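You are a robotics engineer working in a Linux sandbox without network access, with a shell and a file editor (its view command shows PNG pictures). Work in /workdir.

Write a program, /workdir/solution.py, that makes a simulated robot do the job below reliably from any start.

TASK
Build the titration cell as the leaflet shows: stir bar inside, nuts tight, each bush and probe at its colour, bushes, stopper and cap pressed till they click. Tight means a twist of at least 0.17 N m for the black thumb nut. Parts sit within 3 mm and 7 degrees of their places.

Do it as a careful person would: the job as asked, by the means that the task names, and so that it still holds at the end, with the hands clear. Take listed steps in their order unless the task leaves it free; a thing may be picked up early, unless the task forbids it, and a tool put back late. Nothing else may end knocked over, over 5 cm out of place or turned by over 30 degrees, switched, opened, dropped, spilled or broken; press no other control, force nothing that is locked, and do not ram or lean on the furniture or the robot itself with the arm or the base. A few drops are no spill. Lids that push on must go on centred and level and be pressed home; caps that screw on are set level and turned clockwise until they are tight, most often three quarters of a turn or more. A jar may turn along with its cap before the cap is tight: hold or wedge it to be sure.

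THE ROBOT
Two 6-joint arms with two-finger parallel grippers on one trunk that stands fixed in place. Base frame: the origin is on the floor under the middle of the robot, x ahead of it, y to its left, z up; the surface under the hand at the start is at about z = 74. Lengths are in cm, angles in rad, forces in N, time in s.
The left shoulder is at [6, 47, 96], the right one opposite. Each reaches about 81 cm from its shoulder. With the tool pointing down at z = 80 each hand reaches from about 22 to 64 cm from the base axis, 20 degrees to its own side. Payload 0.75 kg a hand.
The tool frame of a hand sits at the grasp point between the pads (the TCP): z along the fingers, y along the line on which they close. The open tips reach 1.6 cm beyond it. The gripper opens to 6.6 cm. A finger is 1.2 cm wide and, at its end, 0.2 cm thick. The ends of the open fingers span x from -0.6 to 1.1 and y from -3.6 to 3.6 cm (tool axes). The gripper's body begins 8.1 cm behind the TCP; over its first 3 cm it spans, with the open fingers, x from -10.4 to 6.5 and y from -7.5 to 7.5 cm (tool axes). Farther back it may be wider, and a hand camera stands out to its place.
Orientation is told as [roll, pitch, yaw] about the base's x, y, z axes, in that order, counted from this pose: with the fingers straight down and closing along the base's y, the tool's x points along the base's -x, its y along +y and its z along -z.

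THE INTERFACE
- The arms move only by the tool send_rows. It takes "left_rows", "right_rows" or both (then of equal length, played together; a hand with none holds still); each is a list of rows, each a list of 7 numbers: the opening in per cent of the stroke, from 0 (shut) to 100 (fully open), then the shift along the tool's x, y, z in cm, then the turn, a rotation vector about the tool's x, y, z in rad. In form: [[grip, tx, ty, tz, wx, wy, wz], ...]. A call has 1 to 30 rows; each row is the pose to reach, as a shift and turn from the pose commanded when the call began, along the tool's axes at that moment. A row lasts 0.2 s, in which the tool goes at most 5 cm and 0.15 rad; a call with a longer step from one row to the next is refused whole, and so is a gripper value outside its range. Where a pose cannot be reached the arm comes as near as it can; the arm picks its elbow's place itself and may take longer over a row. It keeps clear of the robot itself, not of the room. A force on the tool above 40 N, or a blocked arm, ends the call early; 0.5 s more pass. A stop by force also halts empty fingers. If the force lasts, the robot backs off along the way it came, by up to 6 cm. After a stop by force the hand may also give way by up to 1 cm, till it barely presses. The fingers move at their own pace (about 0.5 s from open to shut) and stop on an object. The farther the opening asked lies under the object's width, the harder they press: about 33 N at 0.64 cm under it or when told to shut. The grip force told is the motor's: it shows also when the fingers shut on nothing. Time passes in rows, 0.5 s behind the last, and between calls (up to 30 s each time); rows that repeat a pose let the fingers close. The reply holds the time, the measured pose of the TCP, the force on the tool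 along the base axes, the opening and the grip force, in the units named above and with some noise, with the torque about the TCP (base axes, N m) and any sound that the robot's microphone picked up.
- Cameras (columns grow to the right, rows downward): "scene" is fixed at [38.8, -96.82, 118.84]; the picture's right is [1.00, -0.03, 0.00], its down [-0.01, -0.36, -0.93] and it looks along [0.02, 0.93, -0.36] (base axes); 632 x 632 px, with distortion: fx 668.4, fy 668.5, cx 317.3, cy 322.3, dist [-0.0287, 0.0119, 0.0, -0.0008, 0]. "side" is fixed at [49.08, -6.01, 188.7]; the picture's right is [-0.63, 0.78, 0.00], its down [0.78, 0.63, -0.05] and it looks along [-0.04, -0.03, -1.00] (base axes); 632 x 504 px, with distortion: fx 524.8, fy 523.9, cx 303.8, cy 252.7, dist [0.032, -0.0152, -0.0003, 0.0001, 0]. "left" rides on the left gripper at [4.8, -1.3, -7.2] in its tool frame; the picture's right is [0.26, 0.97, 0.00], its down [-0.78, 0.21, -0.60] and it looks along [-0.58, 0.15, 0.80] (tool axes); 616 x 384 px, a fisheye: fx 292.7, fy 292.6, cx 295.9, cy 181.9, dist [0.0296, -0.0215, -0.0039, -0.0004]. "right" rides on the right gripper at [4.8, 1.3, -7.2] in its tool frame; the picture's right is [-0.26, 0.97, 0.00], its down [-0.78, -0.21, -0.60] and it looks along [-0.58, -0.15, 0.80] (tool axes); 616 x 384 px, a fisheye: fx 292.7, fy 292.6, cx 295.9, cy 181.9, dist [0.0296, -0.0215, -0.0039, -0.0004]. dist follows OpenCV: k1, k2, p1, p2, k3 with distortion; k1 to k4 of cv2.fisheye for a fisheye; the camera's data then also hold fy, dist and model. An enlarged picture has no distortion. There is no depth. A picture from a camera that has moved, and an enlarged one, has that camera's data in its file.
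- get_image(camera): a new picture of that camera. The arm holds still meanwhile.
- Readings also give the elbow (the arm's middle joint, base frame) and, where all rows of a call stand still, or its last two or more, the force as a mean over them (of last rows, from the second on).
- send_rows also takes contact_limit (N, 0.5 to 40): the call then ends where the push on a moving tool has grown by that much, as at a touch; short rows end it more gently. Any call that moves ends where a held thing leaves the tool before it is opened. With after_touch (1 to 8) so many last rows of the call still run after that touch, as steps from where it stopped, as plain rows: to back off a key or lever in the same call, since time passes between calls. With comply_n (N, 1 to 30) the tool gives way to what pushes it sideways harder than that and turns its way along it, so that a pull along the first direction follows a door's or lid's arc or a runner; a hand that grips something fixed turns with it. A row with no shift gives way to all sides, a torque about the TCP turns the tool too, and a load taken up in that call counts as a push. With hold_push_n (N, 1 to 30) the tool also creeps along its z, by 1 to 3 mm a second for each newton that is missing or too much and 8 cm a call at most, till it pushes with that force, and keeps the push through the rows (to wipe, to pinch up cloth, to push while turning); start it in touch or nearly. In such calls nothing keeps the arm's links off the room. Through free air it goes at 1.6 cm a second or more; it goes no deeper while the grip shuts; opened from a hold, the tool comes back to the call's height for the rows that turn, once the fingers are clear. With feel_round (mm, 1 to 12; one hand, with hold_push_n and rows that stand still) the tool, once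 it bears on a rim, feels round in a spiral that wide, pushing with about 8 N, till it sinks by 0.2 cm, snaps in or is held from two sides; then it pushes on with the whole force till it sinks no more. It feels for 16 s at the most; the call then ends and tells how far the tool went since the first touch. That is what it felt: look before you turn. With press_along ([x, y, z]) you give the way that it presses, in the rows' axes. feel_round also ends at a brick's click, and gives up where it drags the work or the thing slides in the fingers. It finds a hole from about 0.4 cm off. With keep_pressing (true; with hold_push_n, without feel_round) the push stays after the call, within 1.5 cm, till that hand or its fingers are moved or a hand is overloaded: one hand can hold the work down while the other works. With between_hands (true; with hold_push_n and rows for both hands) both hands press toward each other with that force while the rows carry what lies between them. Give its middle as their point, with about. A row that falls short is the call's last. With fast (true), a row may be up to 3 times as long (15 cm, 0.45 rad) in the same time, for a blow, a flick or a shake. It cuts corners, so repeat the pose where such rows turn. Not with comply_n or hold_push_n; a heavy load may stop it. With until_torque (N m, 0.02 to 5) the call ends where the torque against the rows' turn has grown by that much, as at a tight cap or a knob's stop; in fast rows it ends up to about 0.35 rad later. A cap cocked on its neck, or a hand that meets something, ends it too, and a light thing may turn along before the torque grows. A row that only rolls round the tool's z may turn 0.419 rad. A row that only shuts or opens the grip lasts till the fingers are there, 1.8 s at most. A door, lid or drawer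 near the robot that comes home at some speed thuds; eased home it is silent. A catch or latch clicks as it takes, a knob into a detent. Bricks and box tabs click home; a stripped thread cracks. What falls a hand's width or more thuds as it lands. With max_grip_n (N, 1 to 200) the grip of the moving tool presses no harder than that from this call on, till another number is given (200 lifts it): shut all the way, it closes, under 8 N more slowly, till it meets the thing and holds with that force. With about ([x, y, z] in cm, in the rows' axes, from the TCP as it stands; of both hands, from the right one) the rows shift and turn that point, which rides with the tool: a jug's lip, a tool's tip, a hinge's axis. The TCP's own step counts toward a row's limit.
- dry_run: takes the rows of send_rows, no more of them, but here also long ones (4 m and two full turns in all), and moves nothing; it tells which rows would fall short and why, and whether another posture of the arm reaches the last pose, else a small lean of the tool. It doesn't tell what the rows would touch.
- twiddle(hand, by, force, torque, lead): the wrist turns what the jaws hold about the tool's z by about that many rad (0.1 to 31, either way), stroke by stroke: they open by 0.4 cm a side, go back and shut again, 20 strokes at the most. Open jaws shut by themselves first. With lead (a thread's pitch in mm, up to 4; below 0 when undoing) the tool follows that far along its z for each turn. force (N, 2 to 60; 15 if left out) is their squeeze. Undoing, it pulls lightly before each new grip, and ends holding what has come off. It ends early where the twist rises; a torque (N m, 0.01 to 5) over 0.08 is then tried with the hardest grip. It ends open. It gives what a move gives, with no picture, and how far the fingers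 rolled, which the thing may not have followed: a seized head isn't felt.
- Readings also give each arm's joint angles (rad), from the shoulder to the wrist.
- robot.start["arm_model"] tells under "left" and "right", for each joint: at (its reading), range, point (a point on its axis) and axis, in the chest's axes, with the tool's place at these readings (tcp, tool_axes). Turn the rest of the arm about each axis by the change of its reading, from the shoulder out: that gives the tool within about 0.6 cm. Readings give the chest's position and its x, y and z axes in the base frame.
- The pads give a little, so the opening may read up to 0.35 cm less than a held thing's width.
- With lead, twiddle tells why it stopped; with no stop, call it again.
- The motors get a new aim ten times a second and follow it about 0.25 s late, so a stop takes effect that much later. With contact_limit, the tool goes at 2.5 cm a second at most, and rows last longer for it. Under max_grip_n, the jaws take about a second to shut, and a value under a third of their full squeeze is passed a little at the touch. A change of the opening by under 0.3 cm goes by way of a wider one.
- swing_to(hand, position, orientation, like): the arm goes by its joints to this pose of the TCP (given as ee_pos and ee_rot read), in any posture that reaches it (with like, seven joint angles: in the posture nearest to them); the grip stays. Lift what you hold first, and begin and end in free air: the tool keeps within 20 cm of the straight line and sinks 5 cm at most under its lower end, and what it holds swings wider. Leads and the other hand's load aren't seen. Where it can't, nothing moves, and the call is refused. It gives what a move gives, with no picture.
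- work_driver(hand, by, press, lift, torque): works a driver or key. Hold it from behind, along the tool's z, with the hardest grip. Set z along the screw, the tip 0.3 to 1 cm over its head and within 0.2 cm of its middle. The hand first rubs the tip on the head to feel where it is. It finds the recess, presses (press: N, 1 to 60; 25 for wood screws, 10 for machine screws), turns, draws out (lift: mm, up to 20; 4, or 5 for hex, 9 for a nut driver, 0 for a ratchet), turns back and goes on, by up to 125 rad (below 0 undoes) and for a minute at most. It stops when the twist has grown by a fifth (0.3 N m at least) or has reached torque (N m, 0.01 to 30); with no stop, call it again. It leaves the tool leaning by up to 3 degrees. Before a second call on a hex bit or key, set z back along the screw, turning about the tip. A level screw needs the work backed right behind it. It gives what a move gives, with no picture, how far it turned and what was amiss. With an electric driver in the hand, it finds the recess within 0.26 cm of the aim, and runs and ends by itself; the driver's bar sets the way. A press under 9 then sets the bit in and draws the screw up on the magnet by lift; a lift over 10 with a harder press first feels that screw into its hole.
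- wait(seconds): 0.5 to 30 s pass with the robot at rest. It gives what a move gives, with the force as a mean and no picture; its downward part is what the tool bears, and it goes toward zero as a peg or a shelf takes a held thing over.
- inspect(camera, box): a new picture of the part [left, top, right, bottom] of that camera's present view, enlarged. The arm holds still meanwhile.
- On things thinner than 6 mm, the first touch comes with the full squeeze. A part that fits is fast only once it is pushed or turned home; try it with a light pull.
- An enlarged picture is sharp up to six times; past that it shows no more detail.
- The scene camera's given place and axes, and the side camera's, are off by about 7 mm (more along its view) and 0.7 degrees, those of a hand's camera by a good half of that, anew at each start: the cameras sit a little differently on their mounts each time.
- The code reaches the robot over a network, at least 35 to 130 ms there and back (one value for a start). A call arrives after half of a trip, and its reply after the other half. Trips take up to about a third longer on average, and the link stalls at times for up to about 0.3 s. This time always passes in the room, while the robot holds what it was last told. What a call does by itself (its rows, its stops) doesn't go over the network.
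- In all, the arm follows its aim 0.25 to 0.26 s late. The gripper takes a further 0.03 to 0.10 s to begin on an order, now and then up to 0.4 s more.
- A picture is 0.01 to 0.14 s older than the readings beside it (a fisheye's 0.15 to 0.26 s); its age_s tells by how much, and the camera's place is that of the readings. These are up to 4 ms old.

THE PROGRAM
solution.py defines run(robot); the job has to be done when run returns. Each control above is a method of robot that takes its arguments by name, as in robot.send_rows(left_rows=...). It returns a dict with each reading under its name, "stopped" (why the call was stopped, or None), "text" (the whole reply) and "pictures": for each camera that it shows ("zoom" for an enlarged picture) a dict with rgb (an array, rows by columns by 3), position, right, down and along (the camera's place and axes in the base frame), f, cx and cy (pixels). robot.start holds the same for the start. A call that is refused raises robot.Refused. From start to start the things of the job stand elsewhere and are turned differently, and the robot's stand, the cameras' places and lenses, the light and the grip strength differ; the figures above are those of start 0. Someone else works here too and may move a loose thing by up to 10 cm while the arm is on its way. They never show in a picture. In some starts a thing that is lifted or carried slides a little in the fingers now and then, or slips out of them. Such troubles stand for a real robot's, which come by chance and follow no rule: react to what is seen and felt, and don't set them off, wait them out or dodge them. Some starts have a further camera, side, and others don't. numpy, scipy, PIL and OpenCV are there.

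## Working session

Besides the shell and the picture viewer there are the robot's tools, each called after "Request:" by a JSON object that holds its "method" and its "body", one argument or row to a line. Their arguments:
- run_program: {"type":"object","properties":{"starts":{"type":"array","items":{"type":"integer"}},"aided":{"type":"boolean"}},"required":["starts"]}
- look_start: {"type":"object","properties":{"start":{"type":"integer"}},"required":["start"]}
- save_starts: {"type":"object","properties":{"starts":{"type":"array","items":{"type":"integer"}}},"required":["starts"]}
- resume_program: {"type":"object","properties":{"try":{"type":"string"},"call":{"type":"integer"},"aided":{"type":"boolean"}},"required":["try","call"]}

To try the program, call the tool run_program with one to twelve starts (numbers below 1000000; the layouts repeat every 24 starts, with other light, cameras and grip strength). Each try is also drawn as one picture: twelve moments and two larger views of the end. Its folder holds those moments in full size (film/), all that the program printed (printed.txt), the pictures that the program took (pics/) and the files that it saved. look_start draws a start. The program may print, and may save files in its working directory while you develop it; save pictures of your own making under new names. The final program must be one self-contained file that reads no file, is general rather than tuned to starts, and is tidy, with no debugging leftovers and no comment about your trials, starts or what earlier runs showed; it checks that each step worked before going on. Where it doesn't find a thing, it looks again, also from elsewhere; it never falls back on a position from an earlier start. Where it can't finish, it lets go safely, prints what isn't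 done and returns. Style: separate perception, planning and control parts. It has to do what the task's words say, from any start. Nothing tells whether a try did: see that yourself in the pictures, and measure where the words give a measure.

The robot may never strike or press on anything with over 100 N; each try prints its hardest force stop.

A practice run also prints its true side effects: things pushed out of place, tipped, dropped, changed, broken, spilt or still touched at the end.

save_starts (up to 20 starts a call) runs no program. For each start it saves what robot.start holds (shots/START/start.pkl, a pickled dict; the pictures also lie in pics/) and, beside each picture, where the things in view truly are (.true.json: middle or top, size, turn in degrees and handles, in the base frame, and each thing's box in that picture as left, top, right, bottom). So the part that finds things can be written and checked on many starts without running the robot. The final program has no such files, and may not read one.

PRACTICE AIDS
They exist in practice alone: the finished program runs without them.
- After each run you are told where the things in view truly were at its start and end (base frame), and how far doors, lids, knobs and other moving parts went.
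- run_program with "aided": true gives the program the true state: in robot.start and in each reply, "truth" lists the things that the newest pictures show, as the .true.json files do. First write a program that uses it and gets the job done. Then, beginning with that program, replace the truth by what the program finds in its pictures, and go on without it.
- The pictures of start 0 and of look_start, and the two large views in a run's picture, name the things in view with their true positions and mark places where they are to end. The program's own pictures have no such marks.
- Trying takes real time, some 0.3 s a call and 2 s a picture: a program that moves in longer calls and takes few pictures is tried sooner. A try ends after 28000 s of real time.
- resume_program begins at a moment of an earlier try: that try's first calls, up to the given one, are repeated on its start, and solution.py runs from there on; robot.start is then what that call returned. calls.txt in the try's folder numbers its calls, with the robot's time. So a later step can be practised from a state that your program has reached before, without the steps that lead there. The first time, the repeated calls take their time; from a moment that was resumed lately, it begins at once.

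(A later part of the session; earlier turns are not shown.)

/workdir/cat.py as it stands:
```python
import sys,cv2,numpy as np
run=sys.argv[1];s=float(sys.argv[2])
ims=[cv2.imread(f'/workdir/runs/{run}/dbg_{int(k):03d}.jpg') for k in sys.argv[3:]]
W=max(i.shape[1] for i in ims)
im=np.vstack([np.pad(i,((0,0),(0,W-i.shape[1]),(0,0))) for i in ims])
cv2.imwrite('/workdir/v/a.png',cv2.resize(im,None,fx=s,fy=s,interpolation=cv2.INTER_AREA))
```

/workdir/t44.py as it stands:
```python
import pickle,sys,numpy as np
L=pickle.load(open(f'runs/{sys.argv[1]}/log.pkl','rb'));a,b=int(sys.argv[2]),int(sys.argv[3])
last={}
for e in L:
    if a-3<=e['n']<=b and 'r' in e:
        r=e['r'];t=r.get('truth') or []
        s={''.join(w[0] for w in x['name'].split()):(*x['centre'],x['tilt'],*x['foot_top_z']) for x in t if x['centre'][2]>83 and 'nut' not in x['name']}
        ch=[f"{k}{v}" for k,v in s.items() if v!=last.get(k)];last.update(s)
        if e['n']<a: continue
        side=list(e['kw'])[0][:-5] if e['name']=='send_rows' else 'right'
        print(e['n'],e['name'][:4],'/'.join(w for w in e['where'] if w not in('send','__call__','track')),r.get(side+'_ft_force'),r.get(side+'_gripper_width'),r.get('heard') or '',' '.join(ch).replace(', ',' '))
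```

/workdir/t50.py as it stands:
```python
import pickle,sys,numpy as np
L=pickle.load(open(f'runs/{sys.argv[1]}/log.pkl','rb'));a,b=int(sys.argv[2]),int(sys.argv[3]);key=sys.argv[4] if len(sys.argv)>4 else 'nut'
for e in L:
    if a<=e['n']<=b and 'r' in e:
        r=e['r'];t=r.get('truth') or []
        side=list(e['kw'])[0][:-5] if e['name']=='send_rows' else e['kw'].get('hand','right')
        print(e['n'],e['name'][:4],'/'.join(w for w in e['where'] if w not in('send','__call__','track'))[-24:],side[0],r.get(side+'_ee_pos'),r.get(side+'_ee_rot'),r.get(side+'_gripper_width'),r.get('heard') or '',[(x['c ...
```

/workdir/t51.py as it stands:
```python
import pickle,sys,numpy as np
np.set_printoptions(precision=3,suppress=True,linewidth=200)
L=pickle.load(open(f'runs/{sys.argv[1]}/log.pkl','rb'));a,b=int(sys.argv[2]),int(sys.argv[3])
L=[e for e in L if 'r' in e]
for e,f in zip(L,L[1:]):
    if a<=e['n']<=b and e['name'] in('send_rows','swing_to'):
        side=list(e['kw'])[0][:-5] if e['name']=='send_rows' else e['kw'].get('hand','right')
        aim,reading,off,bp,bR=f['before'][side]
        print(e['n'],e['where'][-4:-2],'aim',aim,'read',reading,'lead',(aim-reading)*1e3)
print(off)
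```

```bash
cd /workdir; python3 t50.py 030_start16 426 452 "orange bush" | cut -c1-170; python3 t44.py 030_start16 427 452 | cut -c1-100; python3 t51.py 030_start16 427 436; python3 cat.py 030_start5 0.8 4 5
```

```text
426 insp /gauge/look_at_seat/zoom r None None None  []
427 send travel/cross r [54.74, -17.38, 91.26] [0.018, -0.097, 0.565] 3.53  []
428 swin nd_by/travel/cross/swing r [35.91, -25.63, 99.91] [0.146, -0.948, 0.478] 3.53  []
429 send travel/cross r [35.88, -25.62, 99.89] [0.141, -0.948, 0.485] 3.53  []
430 swin reach/travel/cross/swing l [56.79, 1.43, 92.59] [0.066, -0.787, -1.164] 3.28  []
431 send travel/cross l [56.69, 1.36, 79.98] [0.059, -0.798, -1.164] 3.28  []
432 send pick/approach/open_to l [56.72, 1.36, 79.91] [0.065, -0.798, -1.169] 3.79  []
433 insp pick/approach/spot/zoom r None None None  []
434 send grasp/glide l [56.95, 1.37, 77.81] [0.058, -0.801, -1.167] 4.14  []
435 wait stall/persist/take_stock r [35.85, -25.64, 99.9] [0.141, -0.951, 0.485] 3.53  []
436 send travel/cross l [57.13, 1.59, 92.45] [0.087, -0.789, -1.182] 3.83  []
437 swin reach/travel/cross/swing l [57.1, 1.44, 92.7] [0.07, -0.782, -1.157] 3.83  []
438 send travel/cross l [56.75, 1.25, 79.92] [0.058, -0.796, -1.164] 3.83  []
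439 send pick/approach/open_to l [56.74, 1.26, 79.89] [0.058, -0.796, -1.164] 3.83  []
440 insp pick/approach/spot/zoom r None None None  []
441 send grasp/glide l [56.86, 1.22, 77.81] [0.07, -0.805, -1.183] 3.91  []
442 send grasp/settle l [56.92, 1.3, 77.86] [0.066, -0.808, -1.185] 3.91  []
443 wait stall/persist/take_stock r [35.84, -25.65, 99.88] [0.141, -0.951, 0.485] 3.53  []
444 send travel/cross l [57.18, 1.66, 92.54] [0.082, -0.794, -1.178] 3.76  []
445 swin reach/travel/cross/swing l [57.03, 1.44, 92.66] [0.073, -0.783, -1.164] 3.76  []
446 send travel/cross l [56.58, 1.3, 79.88] [0.054, -0.787, -1.161] 3.76  []
447 send pick/approach/open_to l [56.57, 1.3, 79.85] [0.054, -0.787, -1.161] 3.76  []
448 insp pick/approach/spot/zoom r None None None  []
449 send grasp/glide l [56.82, 1.2, 78.0] [0.059, -0.799, -1.176] 3.92  []
450 wait stall/persist/take_stock r [35.85, -25.65, 99.87] [0.141, -0.951, 0.485] 3.53  []
451 send travel/cross l [57.18, 1.44, 92.38] [0.082, -0.787, -1.182] 3.84  []
452 swin reach/travel/cross/swing l [56.86, 2.23, 92.25] [-0.063, 0.675, 1.993] 3.84  []
427 send travel/cross [1.9, 1.1, -6.3] 3.53  
428 swin stand_by/travel/cross/swing [7.5, 4.3, -0.3] 3.53  
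429 send travel/cross [6.2, 4.5, 0.6] 3.53  
430 swin reach/travel/cross/swing [5.3, 5.4, -0.7] 3.53  
431 send travel/cross [-0.1, 0.6, 4.1] 3.28  
432 send pick/approach/open_to [-0.2, 1.0, 4.2] 3.79  
433 insp pick/approach/spot/zoom None None  
434 send grasp/glide [-2.6, 2.0, -2.4] 4.14  
435 wait assemble/install/persist/take_stock [0.6, 0.4, 1.7] 3.53  
436 send travel/cross [0.9, -1.0, -6.9] 3.83  
437 swin reach/travel/cross/swing [0.6, 0.3, 1.5] 3.53  
438 send travel/cross [1.2, -1.3, 4.1] 3.83  
439 send pick/approach/open_to [0.8, -1.5, 3.6] 3.83  
440 insp pick/approach/spot/zoom None None  
441 send grasp/glide [-23.7, 21.9, 21.3] 3.91  
442 send grasp/settle [-1.7, 1.3, 1.7] 3.91  
443 wait assemble/install/persist/take_stock [-0.5, -0.1, 1.2] 3.53  
444 send travel/cross [1.1, -0.5, -8.5] 3.76  
445 swin reach/travel/cross/swing [-0.8, -0.2, 0.8] 3.53  
446 send travel/cross [-0.5, 0.2, 4.3] 3.76  
447 send pick/approach/open_to [-0.1, 1.1, 4.1] 3.76  
448 insp pick/approach/spot/zoom None None  
449 send grasp/glide [7.2, -3.6, -1.1] 3.92  
450 wait assemble/install/persist/take_stock [-0.3, 0.1, 0.1] 3.53  
451 send travel/cross [1.1, 0.1, -7.4] 3.84  
452 swin reach/travel/cross/swing [-0.2, -0.1, 0.0] 3.53  
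427 ['cross', 'track'] aim [ 0.539  0.728  0.865  0.021  1.399 -0.031] read [ 0.539  0.772  0.871  0.02   1.402 -0.03 ] lead [ -0.139 -44.611  -6.747   0.591  -2.544  -0.426]
428 ['travel', 'cross'] aim [ 0.59  -0.401  2.461  0.499  0.119 -0.432] read [ 0.591 -0.385  2.463  0.459  0.123 -0.391] lead [ -0.607 -16.466  -1.366  39.609  -4.33  -41.256]
429 ['cross', 'track'] aim [ 0.589 -0.401  2.463  0.498  0.116 -0.432] read [ 0.591 -0.385  2.464  0.471  0.122 -0.407] lead [ -2.129 -16.405  -1.102  27.204  -6.003 -25.094]
430 ['travel', 'cross'] aim [-0.646  0.794  0.949 -0.476  0.69   0.75 ] read [-0.646  0.799  0.972 -0.48   0.685  0.757] lead [  0.134  -5.901 -23.505   3.612   5.45   -7.495]
431 ['cross', 'track'] aim [-0.647  0.981  1.049 -0.759  0.456  1.076] read [-0.644  0.985  1.059 -0.753  0.461  1.072] lead [ -3.142  -4.263 -10.871  -6.296  -4.628   4.331]
432 ['approach', 'open_to'] aim [-0.647  0.981  1.049 -0.759  0.456  1.076] read [-0.644  0.987  1.06  -0.752  0.457  1.075] lead [ -2.694  -5.481 -11.203  -6.537  -0.753   1.12 ]
434 ['glide', 'track'] aim [-0.639  1.013  1.025 -0.808  0.445  1.131] read [-0.639  1.038  1.034 -0.805  0.446  1.131] lead [ -0.003 -25.121  -8.214  -3.081  -1.39    0.026]
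436 ['cross', 'track'] aim [-0.641  0.765  0.936 -0.472  0.691  0.753] read [-0.642  0.805  0.969 -0.478  0.677  0.771] lead [  0.734 -39.524 -32.753   5.817  13.677 -18.596]
[-0.001 -0.002 -0.006 -0.031 -0.04  -0.059]
```

View /workdir/v/a.png

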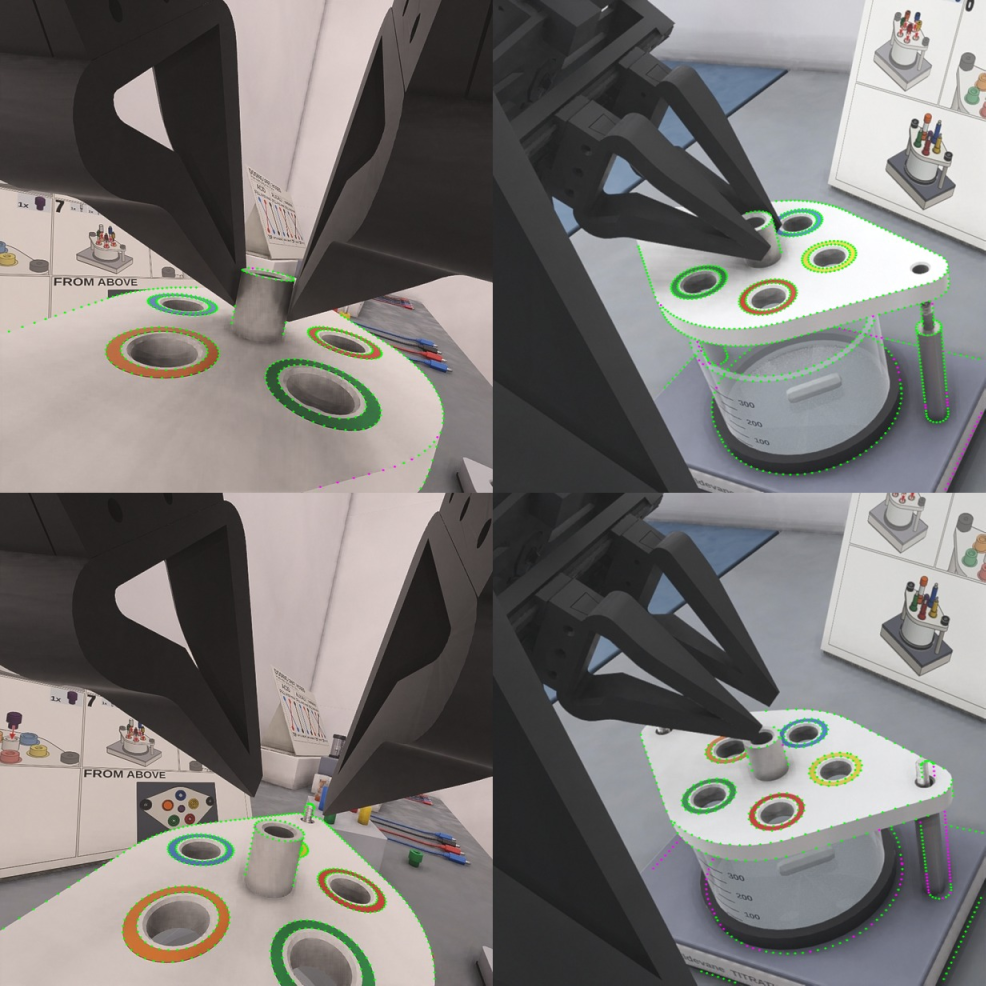

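```bash
cd /workdir; cat src/e_perception.py
```

```text
# ======================================================================================
# Perception: calibrating the arms, finding the things and gauging what is held
# ======================================================================================

GAUGED, SEEN, SURE, DOUBTLESS = 0.5, 0.55, 0.8, 0.9     # shares of a thing's edges that must show
CELL_SEEN = 0.35
LIKELY, COLOUR_WEIGHT = 0.67, 0.3       # such a share together with the merit of the colour
MAP_PITCH = 0.4
SHIFTS, TILTS = np.eye(6)[:3], np.eye(6)[2:5]
SLIDES = np.eye(6)[[0, 2, 4]]           # how a part can move between the pads, in tool axes
SWIVELS = [0.0, 0.1, -0.1, 0.2, -0.2, 0.35, -0.35]
LID_PLAY = spread((0.1, 0.1, 0.01), (0.002, 0.002, 0.01))


class World:
    """The things on the table; a pose of None means that a thing has not been found."""

    def __init__(self):
        self.cell = Body("cell", CELL)
        self.steps = parts_list(self.cell)
        self.parts = [part for step in self.steps for part in step]
        self.fixtures = []
        self.ground = None      # a solid over that part of the table which is known to be there

    @property
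    def bodies(self):
        return [body for body in (self.cell, *self.parts, *self.fixtures) if body.pose is not None]

    def covers(self, part):
        """What may hide a part at its seat; what reaches through the lid is too faint to go by."""
        vessel = [Body("vessel", VESSEL, self.cell.pose)] * (part.host is not self.cell)
        return [body for body in self.bodies if body is not part] + vessel

    @property
    def shelves(self):
        """The level faces over the table on which a part may come to lie: middle and half size."""
        cell = self.cell.pose
        return [(cell(UP * VESSEL_FLOOR), (VESSEL_RADIUS,) * 2), (cell(UP * PLATE_TOP), (6.5, 9.5)),
                *((part.pose(UP * LID_TOP), (9.0, 9.0)) for part in self.parts if part.kind is LID and part.pose),
                *((body.pose.p * [1, 1, 0] + UP * body.top, (body.shape.hull.radius,) * 2) for body in self.fixtures)]


class Calibration:
    """Learns how the joints and hand cameras truly sit, from pictures of the fingers and cell."""

    OFFSET_SPREAD = np.array([0.015, 0.015, 0.015, 0.04, 0.04, 0.04])
    JOINT_NOISE = np.array([0.002, 0.002, 0.003, 0.006, 0.006, 0.006])
    MOUNT_SPREAD = spread(0.45, 0.006)
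    CELL_FREEDOM = [0, 1, 5]

    def __init__(self, arms, cell):
        self.arms, self.cell = arms, cell
        self.samples = {}
        self.mounts = {arm: (arm.mount, np.diag(self.MOUNT_SPREAD) ** 2) for arm in arms}

    def fit_mount(self, arm, views):
        """Fits the open fingers to the median of the pictures, in which the background fades."""
        view = views[0].at(arm.told_mount)
        view.rgb = np.percentile([v.rgb for v in views], 60, axis=0).astype(np.uint8)
        view.blurs, view.rig, view.others = {}, [], []
        fingers = Body("fingers", finger_shape(STROKE), Pose())
        camera = Unknown(view, self.MOUNT_SPREAD)
        shifts = grid(*[span(1.2, 0.12)] * 3, [0], [0], [0])
        view.pose = view.pose.nudged(-best_move([view], [fingers], [], shifts, ORIGIN, 0.12)[0])
        fit([view], [fingers], [], [camera], 0.2)
        if support([view], [fingers], []) > SEEN:
            arm.mount = view.pose
            self.mounts[arm] = view.pose, 4 * camera.covariance

    def add(self, view, angle):
        """Locates a camera, which may be turned by an angle, by the cell in its picture."""
        located = placed(view).at(view.pose)
        if not in_sight(located, [self.cell], [], 120):
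            return
        aim_camera(located, [self.cell], [], angle)
        camera = Unknown(located, spread(2.0, 0.06))
        for reach in (1.0, 0.4):
            fit([located], [self.cell], [], [camera], reach)
        if support([located], [self.cell], [], 100) > SEEN:
            self.samples[view] = self.cell.pose.inverse() @ located.pose, 4 * camera.covariance
            self.solve()

    def solve(self):
        count = 12 * len(self.arms) + len(self.CELL_FREEDOM)
        for _ in range(4):
            blocks = [self.sample_rows(view, count) for view in self.samples]
            blocks += [self.prior_rows(arm, count) for arm in self.arms]
            blocks.append((0.1 * np.eye(count)[-3:], np.zeros(3)))
            step = np.linalg.lstsq(*(np.concatenate(column) for column in zip(*blocks)), rcond=None)[0]
            for arm, change in zip(self.arms, step[:-3].reshape(-1, 12)):
                arm.offsets, arm.mount = arm.offsets + change[:6], arm.mount.nudged(change[6:])
            self.cell.pose = self.cell.pose.nudged(np.eye(6)[:, self.CELL_FREEDOM] @ step[-3:])

    def sample_rows(self, view, count):
        arm, (relative, covariance) = view.arm, self.samples[view]
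        q = view.reading + arm.offsets
        expected, measured = arm.camera_at(view.reading), self.cell.pose @ relative
        jacobian = arm.linkage.jacobian(q, expected.p)
        rows, first = np.zeros((6, count)), 12 * self.arms.index(arm)
        rows[:, first:first + 12] = np.c_[jacobian, np.kron(np.eye(2), arm.linkage.tool(q).R)]
        rows[:, -3:] = -lever(measured.p - self.cell.pose.p)[:, self.CELL_FREEDOM]
        root = whitener(covariance + (jacobian * self.JOINT_NOISE ** 2) @ jacobian.T)
        miss = root @ expected.twist_to(measured)
        root = root / np.sqrt(1 + miss @ miss / 25)
        return root @ rows, root @ expected.twist_to(measured)

    def prior_rows(self, arm, count):
        mount, covariance = self.mounts[arm]
        root = np.diag(np.r_[1 / self.OFFSET_SPREAD, np.zeros(6)])
        root[6:, 6:] = whitener(covariance)
        rows = np.eye(count)[12 * self.arms.index(arm):][:12]
        return root @ rows, root @ np.r_[-arm.offsets, arm.mount.twist_to(mount)]

    def learn(self, arm, views):
        self.fit_mount(arm, views)
        for view in views * 2:
            if view not in self.samples:
                self.add(view, 0.04 if self.count(arm) > 1 else 0.13)

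    def count(self, arm):
        return sum(view.arm is arm for view in self.samples)


def placed(view):
    """Puts a hand camera's view, and the fingers in it, where the calibration now has them."""
    view.pose = view.arm.camera_at(view.reading)
    view.rig = [fingers.at(view.arm.mount.inverse()) for fingers in view.rig]
    return view


def whitener(covariance):
    return np.linalg.inv(np.linalg.cholesky(covariance))


class ColourMap:
    """A level sheet at a height over a face: at each point, the share of the views that see a colour."""

    def __init__(self, views, covers, middle, half, height):
        self.axes, self.floor = [middle[k] + span(half[k], MAP_PITCH) for k in (0, 1)], middle[2]
        size = [len(axis) for axis in self.axes]
        points = at_height(grid(*self.axes), self.floor + height)
        seen, votes = np.zeros(len(points)), {}
        for view in views:
            weight = np.minimum(view.scale(points), 12.0) ** 2 * view.shows(points, covers)
            columns, rows = view.project(points[weight > 0]).round().astype(int).T
            seen += weight
            for colour, mask in view.masks.items():
                votes.setdefault(colour, np.zeros(len(points)))[weight > 0] += \
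                    weight[weight > 0] * mask[rows, columns]
        self.shares = {colour: (vote / (seen + 15.0)).reshape(size) for colour, vote in votes.items()}

    def patches(self, colour, footprint, yaws, most):
        """Where, and how turned, patches of a colour with this outline lie: (merit, place, yaw)."""
        half = int(np.abs(footprint).max() * 1.42 / MAP_PITCH) + 4
        cells = grid(*[np.arange(-half, half + 1) * MAP_PITCH] * 2)
        planes = ConvexHull(footprint).equations
        merits = []
        for yaw in yaws:
            outside = (cells @ rot_z(yaw)[:2, :2] @ planes[:, :2].T + planes[:, 2]).max(1)
            inner, ring = outside < 0.05, np.abs(outside - 1.0) < 0.6
            kernel = (inner / inner.sum() - ring / ring.sum()).reshape(2 * half + 1, -1)
            merits.append(cv2.filter2D(self.shares[colour], -1, kernel))
        merit, turn = np.max(merits, 0), np.argmax(merits, 0)
        peaks = np.argwhere((merit >= cv2.dilate(merit, np.ones((9, 9)))) & (merit > 0.08))
        found = [(merit[i, j], np.array([self.axes[0][i], self.axes[1][j], self.floor]), yaws[turn[i, j]])
                 for i, j in peaks]
        return sorted(found, key=lambda patch: -patch[0])[:most]


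class Sight:
    """Takes pictures and keeps the world up to date with them."""

    def __init__(self, link, arms, world):
        self.link, self.arms, self.world = link, arms, world
        self.calibration = Calibration(arms, world.cell)
        self.lenses = {arm: View(link.start["pictures"][arm.side]) for arm in arms}

    def take_scene(self):
        return View(self.link("get_image", camera="scene")["pictures"]["scene"])

    def take(self, arm):
        return self.hand_view(arm, self.link("get_image", camera=arm.side)["pictures"][arm.side])

    def zoom(self, arm, point, radius):
        """An enlarged picture of what lies within a radius of a point."""
        lens = self.lenses[arm].at(arm.camera)
        half = np.clip(radius * lens.scale(point), 32, lens.size[1] / 2 - 1)
        middle = np.clip(lens.project(point), half, lens.size - 1 - half)
        box = [int(round(edge)) for edge in (*(middle - half), *(middle + half))]
        return self.hand_view(arm, self.link("inspect", camera=arm.side, box=box)["pictures"]["zoom"])

    def hand_view(self, arm, picture):
        view = View(picture)
        view.arm, view.reading, view.pose = arm, arm.reading, arm.camera
        view.rig = [arm.bodies()[0].at(arm.mount.inverse())]
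        view.others = arm.other.bodies()
        return view

    def find_cell(self, view, tilt):
        """Locates the cell in a view that may be off by tilt; False if it does not show."""
        def guess(seen, pose, half):
            shifts = grid(span(half, 0.5), span(half, 0.5), [0], [0], [0], span(0.3, 0.15))
            twist, score = best_move([seen], [cell.at(pose)], [], shifts, pose.p, 0.5)
            return score, pose.nudged(twist)

        def refine(pose, farther):
            line = cell.at(pose).middle - view.pose.p
            shift = unit(line * [1, 1, 0]) * farther
            seen = view.at(view.pose.turned(rot_between(line, line + shift), view.pose.p))
            body = cell.at(guess(seen, pose.shifted(shift), 1.5)[1])
            unknowns = [Unknown(body, spread((9.0, 9.0, 1e-3), (1e-4, 1e-4, 0.2))),
                        Unknown(seen, spread(0.7, tilt), prior=view.pose)]
            for reach in (1.0, 0.4):
                fit([seen], [body], [], unknowns, reach)
            return support([seen], [body], [], 150), body.pose

        cell = self.world.cell
        guesses = [guess(view, Pose([x, y, TABLE]), 4.0)
                   for x, y in grid(np.arange(34, 75, 8), np.arange(-28, 29, 8))]
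        guesses.sort(key=lambda scored: -scored[0])
        share, pose = max((refine(pose, farther) for _, pose in guesses[:5] for farther in (-5, 0, 5)),
                          key=lambda scored: scored[0])
        debug("say", "cell", round(share, 2), pose.p)
        cell.pose = pose if share > CELL_SEEN else None
        return share > CELL_SEEN

    def match(self, body, guesses, views, turn, covers):
        """Fits a body on the table from the best of some poses; gives its support and pose."""
        middle = body.at(guesses[0])
        top = middle.middle * [1, 1, 0] + UP * (middle.top - 0.5)
        covers = [cover for cover in covers if cover.name != body.name]
        views = sorted(views, key=lambda view: -view.scale(top))
        views = list(itertools.islice((v for v in views if v.shows(top[None], covers)[0]), 4))
        if not views:
            return 0.0, guesses[0]
        twists = grid(span(1.2, 0.2), span(1.2, 0.2), [0], [0], [0], {-turn, 0.0, turn})
        trials = []
        for guess in guesses:
            twist, score = best_move(views, [body.at(guess)], covers, twists, top, 0.2)
            trials.append((score, guess.turned(rot_exp(twist[3:]), top).shifted(twist[:3])))
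        body = body.at(max(trials, key=lambda trial: trial[0])[1])
        views = [view.at(view.pose) for view in views]
        unknowns = [Unknown(body, spread((1.0, 1.0, 1e-3), (1e-4, 1e-4, 2 * turn + 1e-4)))]
        fit(views, [body], covers, unknowns + [Unknown(v, spread(0.1, 1e-4)) for v in views], 0.3)
        return support(views, [body], covers, 30), body.pose

    def candidates(self, part, rest, sheet):
        """What may be a part in one of its ways to rest: (merit, poses, slack in yaw, covers)."""
        kind = part.kind
        resting = kind.rests[rest].shifted(-kind.rests[rest](kind.mark) * [1, 1, 0])
        height = {"racked": RACK_TOP + 0.7, "upright": 1.0}.get(rest, 0.6)
        corners = resting(kind.shape.hull.corners)[:, :2]
        if kind is LID:
            yaws, headings, slack = np.arange(36) * np.pi / 18, [0.0, np.pi], kind.spin_slack
        elif kind is BAR:
            yaws, headings, slack = np.arange(12) * np.pi / 12, [0.0], 0.2
        else:
            corners, yaws = circle(kind.width / 2, 12), [0.0]
            headings, slack = [0.0], kind.spin_slack
            if rest == "lying":
                headings, slack = np.arange(8) * np.pi / 4, 0.26
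        return [(merit, [Pose(at, rot_z(yaw + heading)) @ resting for heading in headings], slack,
                 [Body("socket", SOCKET, Pose(at))] if rest == "racked" else [])
                for merit, at, yaw in sheet(height).patches(kind.colour, corners, yaws, 5)]

    def matches(self, part, rests, views, sheet):
        """Where a part may be, resting in one of some ways: (support, merit of its colour, pose)."""
        world, found = self.world, []
        for rest in rests:
            for merit, guesses, slack, covers in self.candidates(part, rest, sheet):
                mark = guesses[0](part.kind.mark)
                free = part.may_be_at(mark) and all(body.gaps(mark[None], 1.0)[0] > 0.0 for body in world.bodies)
                if free and all(share < SURE or merit > 0.7 * best for share, best, _ in found):
                    share, pose = self.match(part, guesses, views, slack, world.bodies + covers)
                    if share + COLOUR_WEIGHT * merit > LIKELY:
                        found.append((share, merit, pose))
        return found

    def sheets(self, views, middle, half):
        """Gives, for a height, the colour map over a level face."""
        return lru_cache(lambda height: ColourMap(views, self.world.bodies, middle, half, height))

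    def search(self, parts, views, middle, half):
        """Looks for parts as they were laid out on the table, within half of a middle."""
        sheet = self.sheets(views, middle, half)
        for part in parts:
            part.pose = likeliest(self.matches(part, list(part.kind.rests)[:1], views, sheet))

    def in_seat(self, part, views):
        """The pose of a part if it shows in its own place, else None."""
        if part.kind is BAR:
            return likeliest(self.matches(part, ["lying"], views, self.sheets(views, *self.world.shelves[0])))
        seated = part.home.raised(part.kind.thread)
        share, pose = self.match(part, [seated], views, 0.0, self.world.covers(part))
        return seated if share > SURE and flat_distance(pose.p, seated.p) < 0.6 else None

    def retrieve(self, part, views, place):
        """Looks for a lost part in its seat, on the table round a place and on what stands there."""
        if part.last_seen is not None and part.host.pose and flat_distance(part.last_seen, part.home.p) < 4.0:
            part.pose = self.in_seat(part, views)
            if part.pose:
                return
        found = self.matches(part, part.kind.rests, views, self.sheets(views, place, (16.0, 16.0)))
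        rests = [rest for rest in part.kind.rests if rest != "racked"]
        for middle, half in self.world.shelves:
            if flat_distance(middle, place) < 16.0:
                found += self.matches(part, rests, views, self.sheets(views, middle, half))
        debug("say", "  matches", [(round(s, 2), round(m, 2), p(part.kind.mark).round(1)) for s, m, p in found])
        part.pose = likeliest(found, part.last_seen)

    def survey(self, views):
        """Finds the parts not yet found, and what else stands among them."""
        world = self.world
        middle, half = world.cell.pose.p + [-5.0, -3.0, 0.0], (21.0, 42.0)
        missing = [part for part in world.parts if part.pose is None]
        probes = [part for part in world.parts if "racked" in part.kind.rests]
        self.search([part for part in missing if part in probes], views, middle, half)
        racked = [probe.pose.p[:2] for probe in probes if probe.pose is not None]
        world.fixtures = [rack_around(racked)] if racked else []
        missing.sort(key=lambda part: -part.kind.shape.hull.radius)
        self.search([part for part in missing if part not in probes], views, middle, half)
        block = Body("block", BLOCK)
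        sheet = ColourMap(views, world.bodies, middle, half, 2.2)
        for _, at, yaw in sheet.patches("white", rectangle(2.0, 2.0), np.arange(6) * np.pi / 12, 3):
            share, block.pose = self.match(block, [Pose(at, rot_z(yaw))], views, 0.12, world.bodies)
            if share > SEEN:
                world.fixtures.append(block)
                break
        corners = np.vstack([body.pose(body.shape.hull.corners) for body in world.bodies])
        world.ground = slab(outline(corners[:, :2]), 0.0, 2 * TABLE)

    def spot(self, arm, part):
        """Locates a loose part from close by; False if it is no longer where it was."""
        view = self.zoom(arm, part.middle, part.shape.hull.radius + 2.0)
        covers = [body for body in self.world.bodies if body is not part]
        turn = 0.1 if part.pose.tilt > 0.5 else part.kind.spin_slack
        share, pose = self.match(part, [part.pose], [view], turn, covers)
        if share > SEEN:
            body, tilt = part.at(pose), 0.015 if "racked" in part.kind.rests else 1e-4
            fit([view], [body], covers, [Unknown(body, spread((0.5, 0.5, 0.02), (tilt, tilt, turn + 1e-4)))], 0.1)
            part.pose = body.pose
        debug("spot", part.name, share, [view], [part], covers)
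        return share > SEEN

    def landmarks(self, part):
        """The things by which the cameras are located when a part is brought to its seat."""
        cell = self.world.cell
        fitted = [other for other in self.world.parts if other.fitted and other.kind is not BAR]
        return [body for body in [cell] * (part.host is cell) + fitted if body is not part]

    def locate(self, view, landmarks, covers, slack):
        """Moves a view's pose to where the landmarks match; gives it as an unknown."""
        camera = Unknown(view, spread(0.2, 0.008))
        if not in_sight(view, landmarks, covers):
            return camera
        for size in (slack * (0.35 + 0.025 * np.linalg.norm(landmarks[0].middle - view.pose.p)), 0.2):
            shifts = grid(span(size, size / 9), span(size, size / 9), span(0.4, 0.4)) @ view.pose.R.T
            twist, _ = best_move([view], landmarks, covers, np.c_[shifts, 0 * shifts], ORIGIN, size / 9)
            view.pose = view.pose.nudged(-twist)
        fit([view], landmarks, covers, [camera], 0.15)
        return camera

    def look_at_seat(self, arm, part, pose):
        """Enlarged pictures of a part at a pose over its seat, from its own arm and the other."""
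        corners = np.vstack([pose(part.shape.hull.corners), part.home(part.shape.hull.corners[:1])])
        middle = (corners.min(0) + corners.max(0)) / 2
        radius = max(4.5, np.linalg.norm(corners - middle, axis=1).max() + 1.5)
        return [self.zoom(eye, middle, radius) for eye in (arm, arm.other)]

    def gauge(self, arm, part, slack=1.0):
        """Measures where a part, held or not, and an arm are to the part's seat.

        slack widens the search. Returns False if the part or the seat fails to show.
        """
        held = arm.load is part
        body = part.at(arm.tool @ arm.hold if held else part.pose)
        own, _ = views = self.look_at_seat(arm, part, body.pose)
        debug("gauging", self, arm, part, views, slack)
        landmarks = self.landmarks(part)
        covers = [*self.world.covers(part), body]
        cameras = [self.locate(view, landmarks, covers, slack) for view in views]
        if slack > 1.0 and in_sight(own, landmarks, covers) and support(views[1:], landmarks, covers) < GAUGED:
            views, cameras = views[:1], cameras[:1]
        if held:
            body.pose = trace_held(views, part, covers, own.pose @ arm.mount.inverse(), arm.hold, slack)
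            unknown = Unknown(body, spread(9.0, 1.0))
            ties = [(cameras[0], unknown, own.pose.inverse() @ body.pose, spread(0.3, 0.06))]
        else:
            sweep(views, body, covers, SHIFTS, 0.9 * slack, body.middle)
            unknown, ties = Unknown(body, spread(0.5, 0.05)), []
            trace(views, body, covers, part.kind.mark)
        afloat = [Unknown(lid, LID_PLAY) for lid in landmarks[1:] if lid.kind is LID]
        for reach in (0.3, 0.08):
            fit(views, [body, *landmarks], covers, [*cameras, unknown, *afloat], reach, ties)
        shares = [support(views, [body], covers), support(views, landmarks, covers),
                  *(support([v], landmarks, covers) for v in views if in_sight(v, landmarks, covers))]
        debug("gauge", part.name, shares, views, [body, *landmarks], covers)
        if min(shares) < GAUGED:
            return slack == 1.0 and self.gauge(arm, part, 2.0)
        arm.bias, part.pose = own.pose @ arm.camera_at(own.reading).inverse(), body.pose
        if held:
            arm.hold = arm.tool.inverse() @ body.pose
        return True


def likeliest(matches, near=None):
    """The pose of the best of some matches, those near a point coming first; None for none."""
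    def likelihood(match):
        share, merit, pose = match
        return share + COLOUR_WEIGHT * merit - (0.0 if near is None else 0.015 * flat_distance(pose.p, near))

    return max(matches, key=likelihood)[2] if matches else None


def trace(views, body, covers, mark):
    """Moves a body that is nearly right, about a point of it, to where its edges match best."""
    for ways, size in ((SHIFTS, 0.25), (TILTS, 0.5), (SHIFTS, 0.15)):
        sweep(views, body, covers, ways, size, body.pose(mark))


def trace_held(views, part, covers, tool, hold, slack):
    """The pose of a part that may have slid and swivelled between the pads."""
    found = []
    for swivel in SWIVELS:
        body = part.at(tool @ hold.turned(rot_y(swivel), PAD))
        for _ in range(2):
            sweep(views, body, covers, SLIDES @ np.kron(np.eye(2), tool.R.T), 0.9 * slack, tool(PAD))
        trace(views, body, covers, part.kind.mark)
        fit(views, [body], covers, [Unknown(body, spread(0.3, 0.06))], 0.2)
        found.append((support(views, [body], covers), body.pose))
        if found[-1][0] > DOUBTLESS:
            break
    return max(found, key=lambda match: match[0])[1]


def rack_around(places):
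    middle, size, degrees = cv2.minAreaRect(np.array(places, np.float32))
    shape = Shape(solids=[slab(rectangle(size[0] / 2 + 2.0, size[1] / 2 + 2.0), 0.0, RACK_TOP)])
    return Body("rack", shape, Pose([*middle, TABLE], rot_z(np.radians(degrees))))
```

```bash
cd /workdir; cat src/d_vision.py; cat t36.py t47.py
```

```text
# ======================================================================================
# Perception: pictures, and fitting shapes to their edges
# ======================================================================================

FISHEYE_RIM = 1.05
FAINTEST_STEP, CLEAR_STEP = 3.0, 16.0
# For each colour: the middle and half width of its hues in degrees, and its least saturation.
HUE_RANGES = {"red": (-1, 11, 0.42), "orange": (24, 13, 0.3), "yellow": (51, 13, 0.4),
              "green": (135, 25, 0.25), "blue": (222, 14, 0.42), "purple": (293, 25, 0.18)}


def lens_forward(model, dist, rays):
    """Rays in a camera's axes to distorted coordinates at unit focal length."""
    if model == "fisheye":
        across = np.hypot(rays[..., 0], rays[..., 1]) + 1e-12
        angle = np.minimum(np.arctan2(across, rays[..., 2]), 1.35)
        bent = angle * np.polyval([*dist[::-1], 1.0], angle ** 2)
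        return rays[..., :2] * (bent / across)[..., None]
    xy = rays[..., :2] / np.maximum(rays[..., 2:], 1e-3)
    if dist is None:
        return xy
    k1, k2, p1, p2, k3 = dist
    x, y = xy[..., 0], xy[..., 1]
    r2 = np.minimum(x * x + y * y, 2.0)
    gain = 1 + r2 * (k1 + r2 * (k2 + r2 * k3))
    return np.stack([x * gain + 2 * p1 * x * y + p2 * (r2 + 2 * x * x),
                     y * gain + p1 * (r2 + 2 * y * y) + 2 * p2 * x * y], -1)


class View:
    """A picture with its lens. told is the camera's pose by the robot, pose the best known.

    rig lists the bodies that ride with the camera, in its frame, and others the other arm's.
    """

    def __init__(self, picture):
        axes = np.array([picture[k] for k in ("right", "down", "along")], float).T
        self.told = Pose(picture["position"], Rotation.from_matrix(axes).as_matrix())
        self.pose = self.told
        self.focal = np.array([picture["f"], picture.get("fy", picture["f"])], float)
        self.centre = np.array([picture["cx"], picture["cy"]], float)
        self.model = picture.get("model")
        self.dist = None if picture.get("dist") is None else np.array(picture["dist"], float)
        self.rgb = np.asarray(picture["rgb"], np.uint8)
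        self.size = np.array(self.rgb.shape[1::-1])
        self.blurs, self.rig, self.others = {}, [], []

    def at(self, pose):
        view = copy.copy(self)
        view.pose = pose
        return view

    def blurred(self, sigma):
        if sigma not in self.blurs:
            self.blurs[sigma] = cv2.GaussianBlur(self.rgb, (0, 0), sigma)
        return self.blurs[sigma]

    @cached_property
    def masks(self):
        """For each colour, the pixels that have it."""
        value, low = self.rgb.max(-1), self.rgb.min(-1)
        plain = (low > 50) & (value < 245) & (low > 0.78 * value)
        grey = np.median(self.rgb[plain], axis=0) if plain.any() else np.full(3, 128.0)
        balanced = (self.blurred(0.6) / grey).astype(np.float32)
        hue, saturation, value = cv2.split(cv2.cvtColor(balanced, cv2.COLOR_RGB2HSV))
        masks = {colour: (np.abs((hue - middle + 180) % 360 - 180) < half)
                 & (saturation > least) & (value > 0.2)
                 for colour, (middle, half, least) in HUE_RANGES.items()}
        coarse = np.clip(np.where(value < 0.6, 1.0, value)[::4, ::4] * 100, 0, 255)
        around = cv2.resize(cv2.medianBlur(coarse.astype(np.uint8), 31), tuple(self.size)) / 100
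        masks["black"] = (value < 0.72 * around) & (saturation < 0.3)
        masks["white"] = (value > 1.1 * around) & (saturation < 0.15)
        return masks

    def project(self, points):
        rays = (np.asarray(points) - self.pose.p) @ self.pose.R
        return lens_forward(self.model, self.dist, rays) * self.focal + self.centre

    def rays(self, pixels):
        """Directions, in base axes, along which these pixels look."""
        bent = (np.asarray(pixels, float) - self.centre) / self.focal
        ideal = bent.copy()
        for _ in range(12):
            if self.model == "fisheye":
                angle = np.linalg.norm(ideal, axis=-1, keepdims=True) + 1e-12
                rays = np.concatenate([ideal * np.sin(angle) / angle, np.cos(angle)], -1)
            else:
                rays = np.concatenate([ideal, np.ones_like(ideal[..., :1])], -1)
            ideal = ideal + bent - lens_forward(self.model, self.dist, rays)
        return unit(rays) @ self.pose.R.T

    def on_level(self, pixels, z):
        rays = self.rays(pixels)
        return self.pose.p + rays * (z - self.pose.p[2]) / np.minimum(rays[..., 2:], -1e-3)

    def contains(self, pixels, margin=3.0):
        inside = ((pixels > margin) & (pixels < self.size - 1 - margin)).all(-1)
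        if self.model == "fisheye":
            inside &= np.linalg.norm((pixels - self.centre) / self.focal, axis=-1) < FISHEYE_RIM
        return inside

    def shows(self, points, covers):
        """Which of the points are in the picture and behind none of the covers."""
        shown = self.contains(self.project(points))
        for cover in [*(b.at(self.pose @ b.pose) for b in self.rig), *self.others, *covers]:
            if shown.any():
                shown[shown] = ~cover.hides(self.pose.p, points[shown], cover.shape.halo)
        return shown

    def scale(self, points):
        """Pixels per cm at these points."""
        return self.focal[0] / np.linalg.norm(np.asarray(points) - self.pose.p, axis=-1)

    def slopes(self, points):
        """Pixels, and how they change as the points move: n x 2 and n x 2 x 3."""
        pixels = self.project(points)
        moved = self.project(points[:, None] + 1e-4 * np.eye(3))
        return pixels, (moved - pixels[:, None]).transpose(0, 2, 1) / 1e-4

    def sample(self, pixels, sigma=0.6):
        flat = np.asarray(pixels, np.float32).reshape(-1, pixels.shape[-2], 2)
        colours = cv2.remap(self.blurred(sigma), flat, None, cv2.INTER_LINEAR,
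                            borderMode=cv2.BORDER_REPLICATE)
        return colours.reshape(*pixels.shape[:-1], 3).astype(np.float32)


class Edges:
    """The edges that a body should show in a view, and where the picture has them."""

    def __init__(self, view, body, covers, most=500):
        self.view, self.body = view, body
        point, tangent, first, second, look, crease = body.shape.edges.transpose(1, 0, 2)
        toward = unit(body.pose.inverse()(view.pose.p) - point)
        facing = (first * toward).sum(1), (second * toward).sum(1)
        is_outline = (facing[0] > 0) != (facing[1] > 0)
        is_crease = (facing[0] > 0.08) & (facing[1] > 0.08)
        contrast = np.where(is_outline[:, None], look, crease * is_crease[:, None])
        outward = np.where(is_outline[:, None], first + second, second - first)
        keep = np.flatnonzero(np.abs(contrast).sum(1) > 0)
        keep = keep[~body.hides(view.pose.p, body.pose(point[keep]), -0.03)]
        keep = keep[view.shows(body.pose(point[keep]), [c for c in covers if c.name != body.name])]
        keep = keep[::len(keep) // most + 1]
        self.index, self.local, self.contrast = keep, point[keep], contrast[keep]
        self.pixels, slopes = view.slopes(body.pose(self.local))
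        along = unit(np.einsum("nij,nj->ni", slopes, tangent[keep] @ body.pose.R.T))
        across = along[:, ::-1] * [1, -1]
        side = np.einsum("ni,nij,nj->n", across, slopes, outward[keep] @ body.pose.R.T)
        self.along, self.across = along, across * np.sign(side)[:, None]
        self.found = self.pixels.copy()
        self.weight, self.offset = np.zeros((2, len(keep)))

    def __len__(self):
        return len(self.local)

    def steps(self, colour_steps):
        """How strongly colour steps (outside to inside) agree with the expected contrast."""
        contrast = self.contrast.reshape(len(self), *[1] * (colour_steps.ndim - 2), 3)
        either = np.linalg.norm(colour_steps, axis=-1) * 0.5
        return np.where(contrast[..., 0] == EITHER[0], either, (colour_steps * contrast).sum(-1))

    def search(self, reach):
        """Looks for each edge up to reach pixels to either side of where it should be."""
        if not len(self):
            return self
        pitch = 0.5 if reach < 6 else 1.0
        half = int(reach / pitch) + 3
        offsets = np.arange(-half, half + 1) * pitch
        line = self.pixels[:, None] + self.across[:, None] * offsets[:, None]
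        sigma = 0.6 if reach < 6 else 1.0
        colours = sum(self.view.sample(line + s * self.along[:, None], sigma)
                      for s in (-1.2, 0.0, 1.2)) / 3
        span = round(1 / pitch)
        strength = self.steps(colours[:, :-2 * span] - colours[:, 2 * span:])
        offsets = offsets[span:-span]
        inner = strength[:, 1:-1]
        peak = (inner >= strength[:, :-2]) & (inner > strength[:, 2:]) & (inner > FAINTEST_STEP)
        merit = peak * np.sqrt(np.clip(inner, 0, 90)) * np.exp(-(offsets[1:-1] / reach) ** 2)
        rows, best = np.arange(len(self)), merit.argmax(1)
        a, b, c = (strength[rows, best + k] for k in range(3))
        fraction = np.clip(0.5 * (a - c) / np.minimum(a - 2 * b + c, -1e-6), -0.5, 0.5)
        self.offset = offsets[best + 1] + fraction * pitch
        self.found = self.pixels + self.across * self.offset[:, None]
        self.weight = (merit[rows, best] > 0) * np.clip(b / CLEAR_STEP, 0.0, 1.0)
        return self

    def hits(self):
        """Which of the edges the picture shows just where they should be."""
        tolerance = 0.9 + 0.035 * self.view.scale(self.body.middle)
        self.search(tolerance + 1.0)
        return (self.weight > 0) & (np.abs(self.offset) < tolerance)

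    def score(self, pixels, sigma):
        """How well the edges match at other pixels (n x trials x 2), for each trial."""
        def step(direction):
            reach = direction[:, None] * 1.3 * sigma
            return self.steps(self.view.sample(pixels - reach, sigma)
                              - self.view.sample(pixels + reach, sigma))

        across, along = step(self.across), np.abs(step(self.along))
        match = (across - along * (across > 0)) / (np.abs(across) + along + 0.3 * CLEAR_STEP)
        return (match * self.view.contains(pixels)).sum(0)


class Unknown:
    """The pose of a view or body, to be estimated under a Gaussian prior along the base axes."""

    def __init__(self, holder, deviations, prior=None):
        self.holder, self.prior = holder, prior or holder.pose
        self.root = np.diag(1 / np.array(deviations, float))
        self.covariance = np.diag(deviations) ** 2

    @property
    def pose(self):
        return self.holder.pose


def spread(shift, turn):
    return [*np.broadcast_to(shift, 3), *np.broadcast_to(turn, 3)]


def fit(views, bodies, covers, unknowns, reach, ties=()):
    """Moves the unknowns till the bodies' edges lie on those in the pictures.

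    covers are the things that may hide them; reach is the first search range in cm.
    A tie (a, b, expected, deviations) holds unknown b near a pose expected in the frame of a.
    """
    count = 6 * len(unknowns)
    for stage in (1.0, 0.5, 0.2, 0.0, 0.0):
        found = []
        for view, body in itertools.product(views, bodies):
            edges = Edges(view, body, covers)
            if len(edges):
                scale = np.median(view.scale(body.pose(edges.local)))
                pixels = float(np.clip(stage * reach * scale, 2.0 + 0.02 * scale, 40.0))
                found.append((edges.search(pixels), pixels, 0.7 + 0.008 * scale))
        for _ in range(3):
            normal, pull = np.zeros((count, count)), np.zeros(count)

            def add(rows, misses):
                normal[:] += rows.T @ rows
                pull[:] += rows.T @ misses

            for k, unknown in enumerate(unknowns):
                rows = np.zeros((6, count))
                rows[:, 6 * k:6 * k + 6] = unknown.root
                add(rows, unknown.root @ unknown.pose.twist_to(unknown.prior))
            for tie in ties:
                add(*tie_rows(tie, unknowns))
            for edges, pixels, noise in found:
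                add(*edge_rows(edges, unknowns, max(0.5 * noise, 0.2 * pixels), noise))
            step = np.linalg.solve(normal, pull)
            for k, unknown in enumerate(unknowns):
                unknown.holder.pose = unknown.pose.nudged(step[6 * k:6 * k + 6])
    covariance = np.linalg.inv(normal)
    for k, unknown in enumerate(unknowns):
        unknown.covariance = covariance[6 * k:6 * k + 6, 6 * k:6 * k + 6]


def edge_rows(edges, unknowns, softness, noise):
    points = edges.body.pose(edges.local)
    pixels, slopes = edges.view.slopes(points)
    miss = ((edges.found - pixels) * edges.across).sum(1)
    gradient = np.einsum("ni,nij->nj", edges.across, slopes)
    rows = np.zeros((len(edges), 6 * len(unknowns)))
    for k, unknown in enumerate(unknowns):
        sign = (unknown.holder is edges.body) - (unknown.holder is edges.view)
        if sign:
            rows[:, 6 * k:6 * k + 6] = sign * np.c_[gradient,
                                                    np.cross(points - unknown.pose.p, gradient)]
    root = np.sqrt(edges.weight / (1 + (miss / softness) ** 2)) / max(noise, 2 * softness)
    return rows * root[:, None], miss * root


def tie_rows(tie, unknowns):
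    a, b, expected, deviations = tie
    root = np.diag(1 / np.array(deviations, float))
    rows = np.zeros((6, 6 * len(unknowns)))
    i, j = 6 * unknowns.index(a), 6 * unknowns.index(b)
    rows[:, i:i + 6], rows[:, j:j + 6] = -root @ lever(b.pose.p - a.pose.p), root
    return rows, root @ b.pose.twist_to(a.pose @ expected)


def support(views, bodies, covers, least=12):
    """The share of the expected edges that the pictures show; 0 if too few are in view."""
    hits = np.concatenate([Edges(view, body, covers).hits()
                           for view, body in itertools.product(views, bodies)])
    return float(hits.mean()) if len(hits) >= least else 0.0


def in_sight(view, bodies, covers, least=40):
    """Whether a view should show enough of some bodies' edges to be located by them."""
    return sum(len(Edges(view, body, covers)) for body in bodies) >= least


def best_move(views, bodies, covers, twists, about, grain):
    """Of many small moves of the bodies, the one after which their edges match best.

    The twists turn about a point and lie about grain cm apart at the bodies.
    Returns that twist and the mean score of the edges.
    """
    turns = Rotation.from_rotvec(twists[:, 3:]).as_matrix()
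    total, count = np.zeros(len(twists)), 0
    for view, body in itertools.product(views, bodies):
        edges = Edges(view, body, covers, 120)
        if len(edges):
            sigma = float(np.clip(round(grain * view.scale(body.middle) / 1.5), 1, 6))
            moved = np.einsum("tij,nj->nti", turns, body.pose(edges.local) - about)
            total += edges.score(view.project(moved + about + twists[:, :3]), sigma)
            count += len(edges)
    merit = total * (1 - 0.1 * (twists ** 2).sum(1) / ((twists ** 2).sum(1).max() + 1e-9))
    best = int(np.argmax(merit))
    return twists[best], total[best] / max(count, 40)


def sweep(views, body, covers, ways, size, about):
    """Moves a body along three twists, its far end by up to size, to where its edges match best."""
    reach = np.linalg.norm(body.pose(body.shape.hull.corners) - about, axis=1).max()
    twists = grid(*[span(size, size / 5)] * 3) @ ways * spread(1.0, 1 / max(reach, 2.5))
    twist, _ = best_move(views, [body], covers, twists, about, size / 5)
    body.pose = body.pose.turned(rot_exp(twist[3:]), about).shifted(twist[:3])


def aim_camera(view, bodies, covers, angle):
    """Turns a view's pose, by up to an angle, to where the bodies' edges match best."""
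    distance = np.linalg.norm(bodies[0].middle - view.pose.p)
    for size in (angle, angle / 4):
        turns = grid(span(size, size / 8), span(size, size / 8), span(size, size / 4)) @ view.pose.R.T
        twist, _ = best_move([view], bodies, covers, np.c_[0 * turns, turns], view.pose.p,
                             distance * size / 8)
        view.pose = view.pose.nudged(-twist)
# trace after a gauge: python3 t36.py RUN GAUGE [count]
from t33 import *
import _all
def regauge(R,k,edit=None):
    n,sight,arm,part,views,slack=load(f'{R}/gauge_{k:03d}.bin')
    F={e['n']:f for e,f in inspects(R)}
    for v,m in zip(views,(n-1,n)): v.rgb=np.array(Image.open(F[m]).convert('RGB'))
    orig=[v.pose for v in views]
    def look(*a): return [v.at(p) for v,p in zip(views,orig)]
    sight.look_at_seat=look
    return n,sight,arm,part,views,slack
_all.PICS=False;_all.SAVE_GAUGE=False
if __name__=='__main__':
    R='runs/'+sys.argv[1];n,sight,arm,part,views,slack=regauge(R,int(sys.argv[2]))
    sight.gauge(arm,part,slack)
    L=pickle.load(open(R+'/log.pkl','rb'))
    print('q',arm.q,'hold',arm.hold.p,rot_log(arm.hold.R))
    for e in L:
        if n<e['n']<=n+int(sys.argv[3]) and 'r' in e and e['name']=='send_rows':
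            q0=arm.q;arm.note(e['r']);pose=arm.tool@arm.hold
            others=[b for b in sight.world.bodies if b is not part]
            g=min((arm.bodies()[0].gap_to(b,1.0),b.name) for b in others)
            print(e['n'],[w for w in e['where'] if w not in('send','__call__','track')][-1],part.home_for(pose).twist_to(pose)[:5]*[1,1,1,57,57],'dq',((arm.q-q0)*1e3).round(),'F',np.round(e['r'][arm.side+'_ft_force']),e['r'].get('heard') or '','gap %.2f %s'%g)
# regauge many: python3 t47.py OUT RUNGLOB kinds
from t36 import *
import re,time,_all
out=[]
def dbg(tag,*a):
    if tag=='gauge': out.append(a[1])
_all.debug=dbg
res={}
for R in sorted(glob.glob('runs/'+sys.argv[2])):
    names={int(m[1]):m[2] for m in re.finditer(r'gauge#(\d+) (.*?) \[',open(R+'/dev.txt').read())}
    L=pickle.load(open(R+'/log.pkl','rb'))
    for k,name in names.items():
        if not re.search(sys.argv[3],name) or not os.path.exists(f'{R}/gauge_{k:03d}.bin'): continue
        n,sight,arm,part,views,slack=regauge(R,k)
        if slack>1: continue
        held=arm.load is part
        if len(sys.argv)>4 and sys.argv[4]!='HF'[not held]: continue
        out.clear();t=time.process_time();h0=arm.hold
        ok=sight.gauge(arm,part,slack)
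        rel=part.home_for(part.pose).twist_to(part.pose) if ok else np.zeros(6)
        res[R,k]=(name,held,ok,out[-1],rel,time.process_time()-t,rot_log(arm.hold.R@h0.R.T) if held else np.zeros(3))
pickle.dump(res,open(sys.argv[1],'wb'))
```

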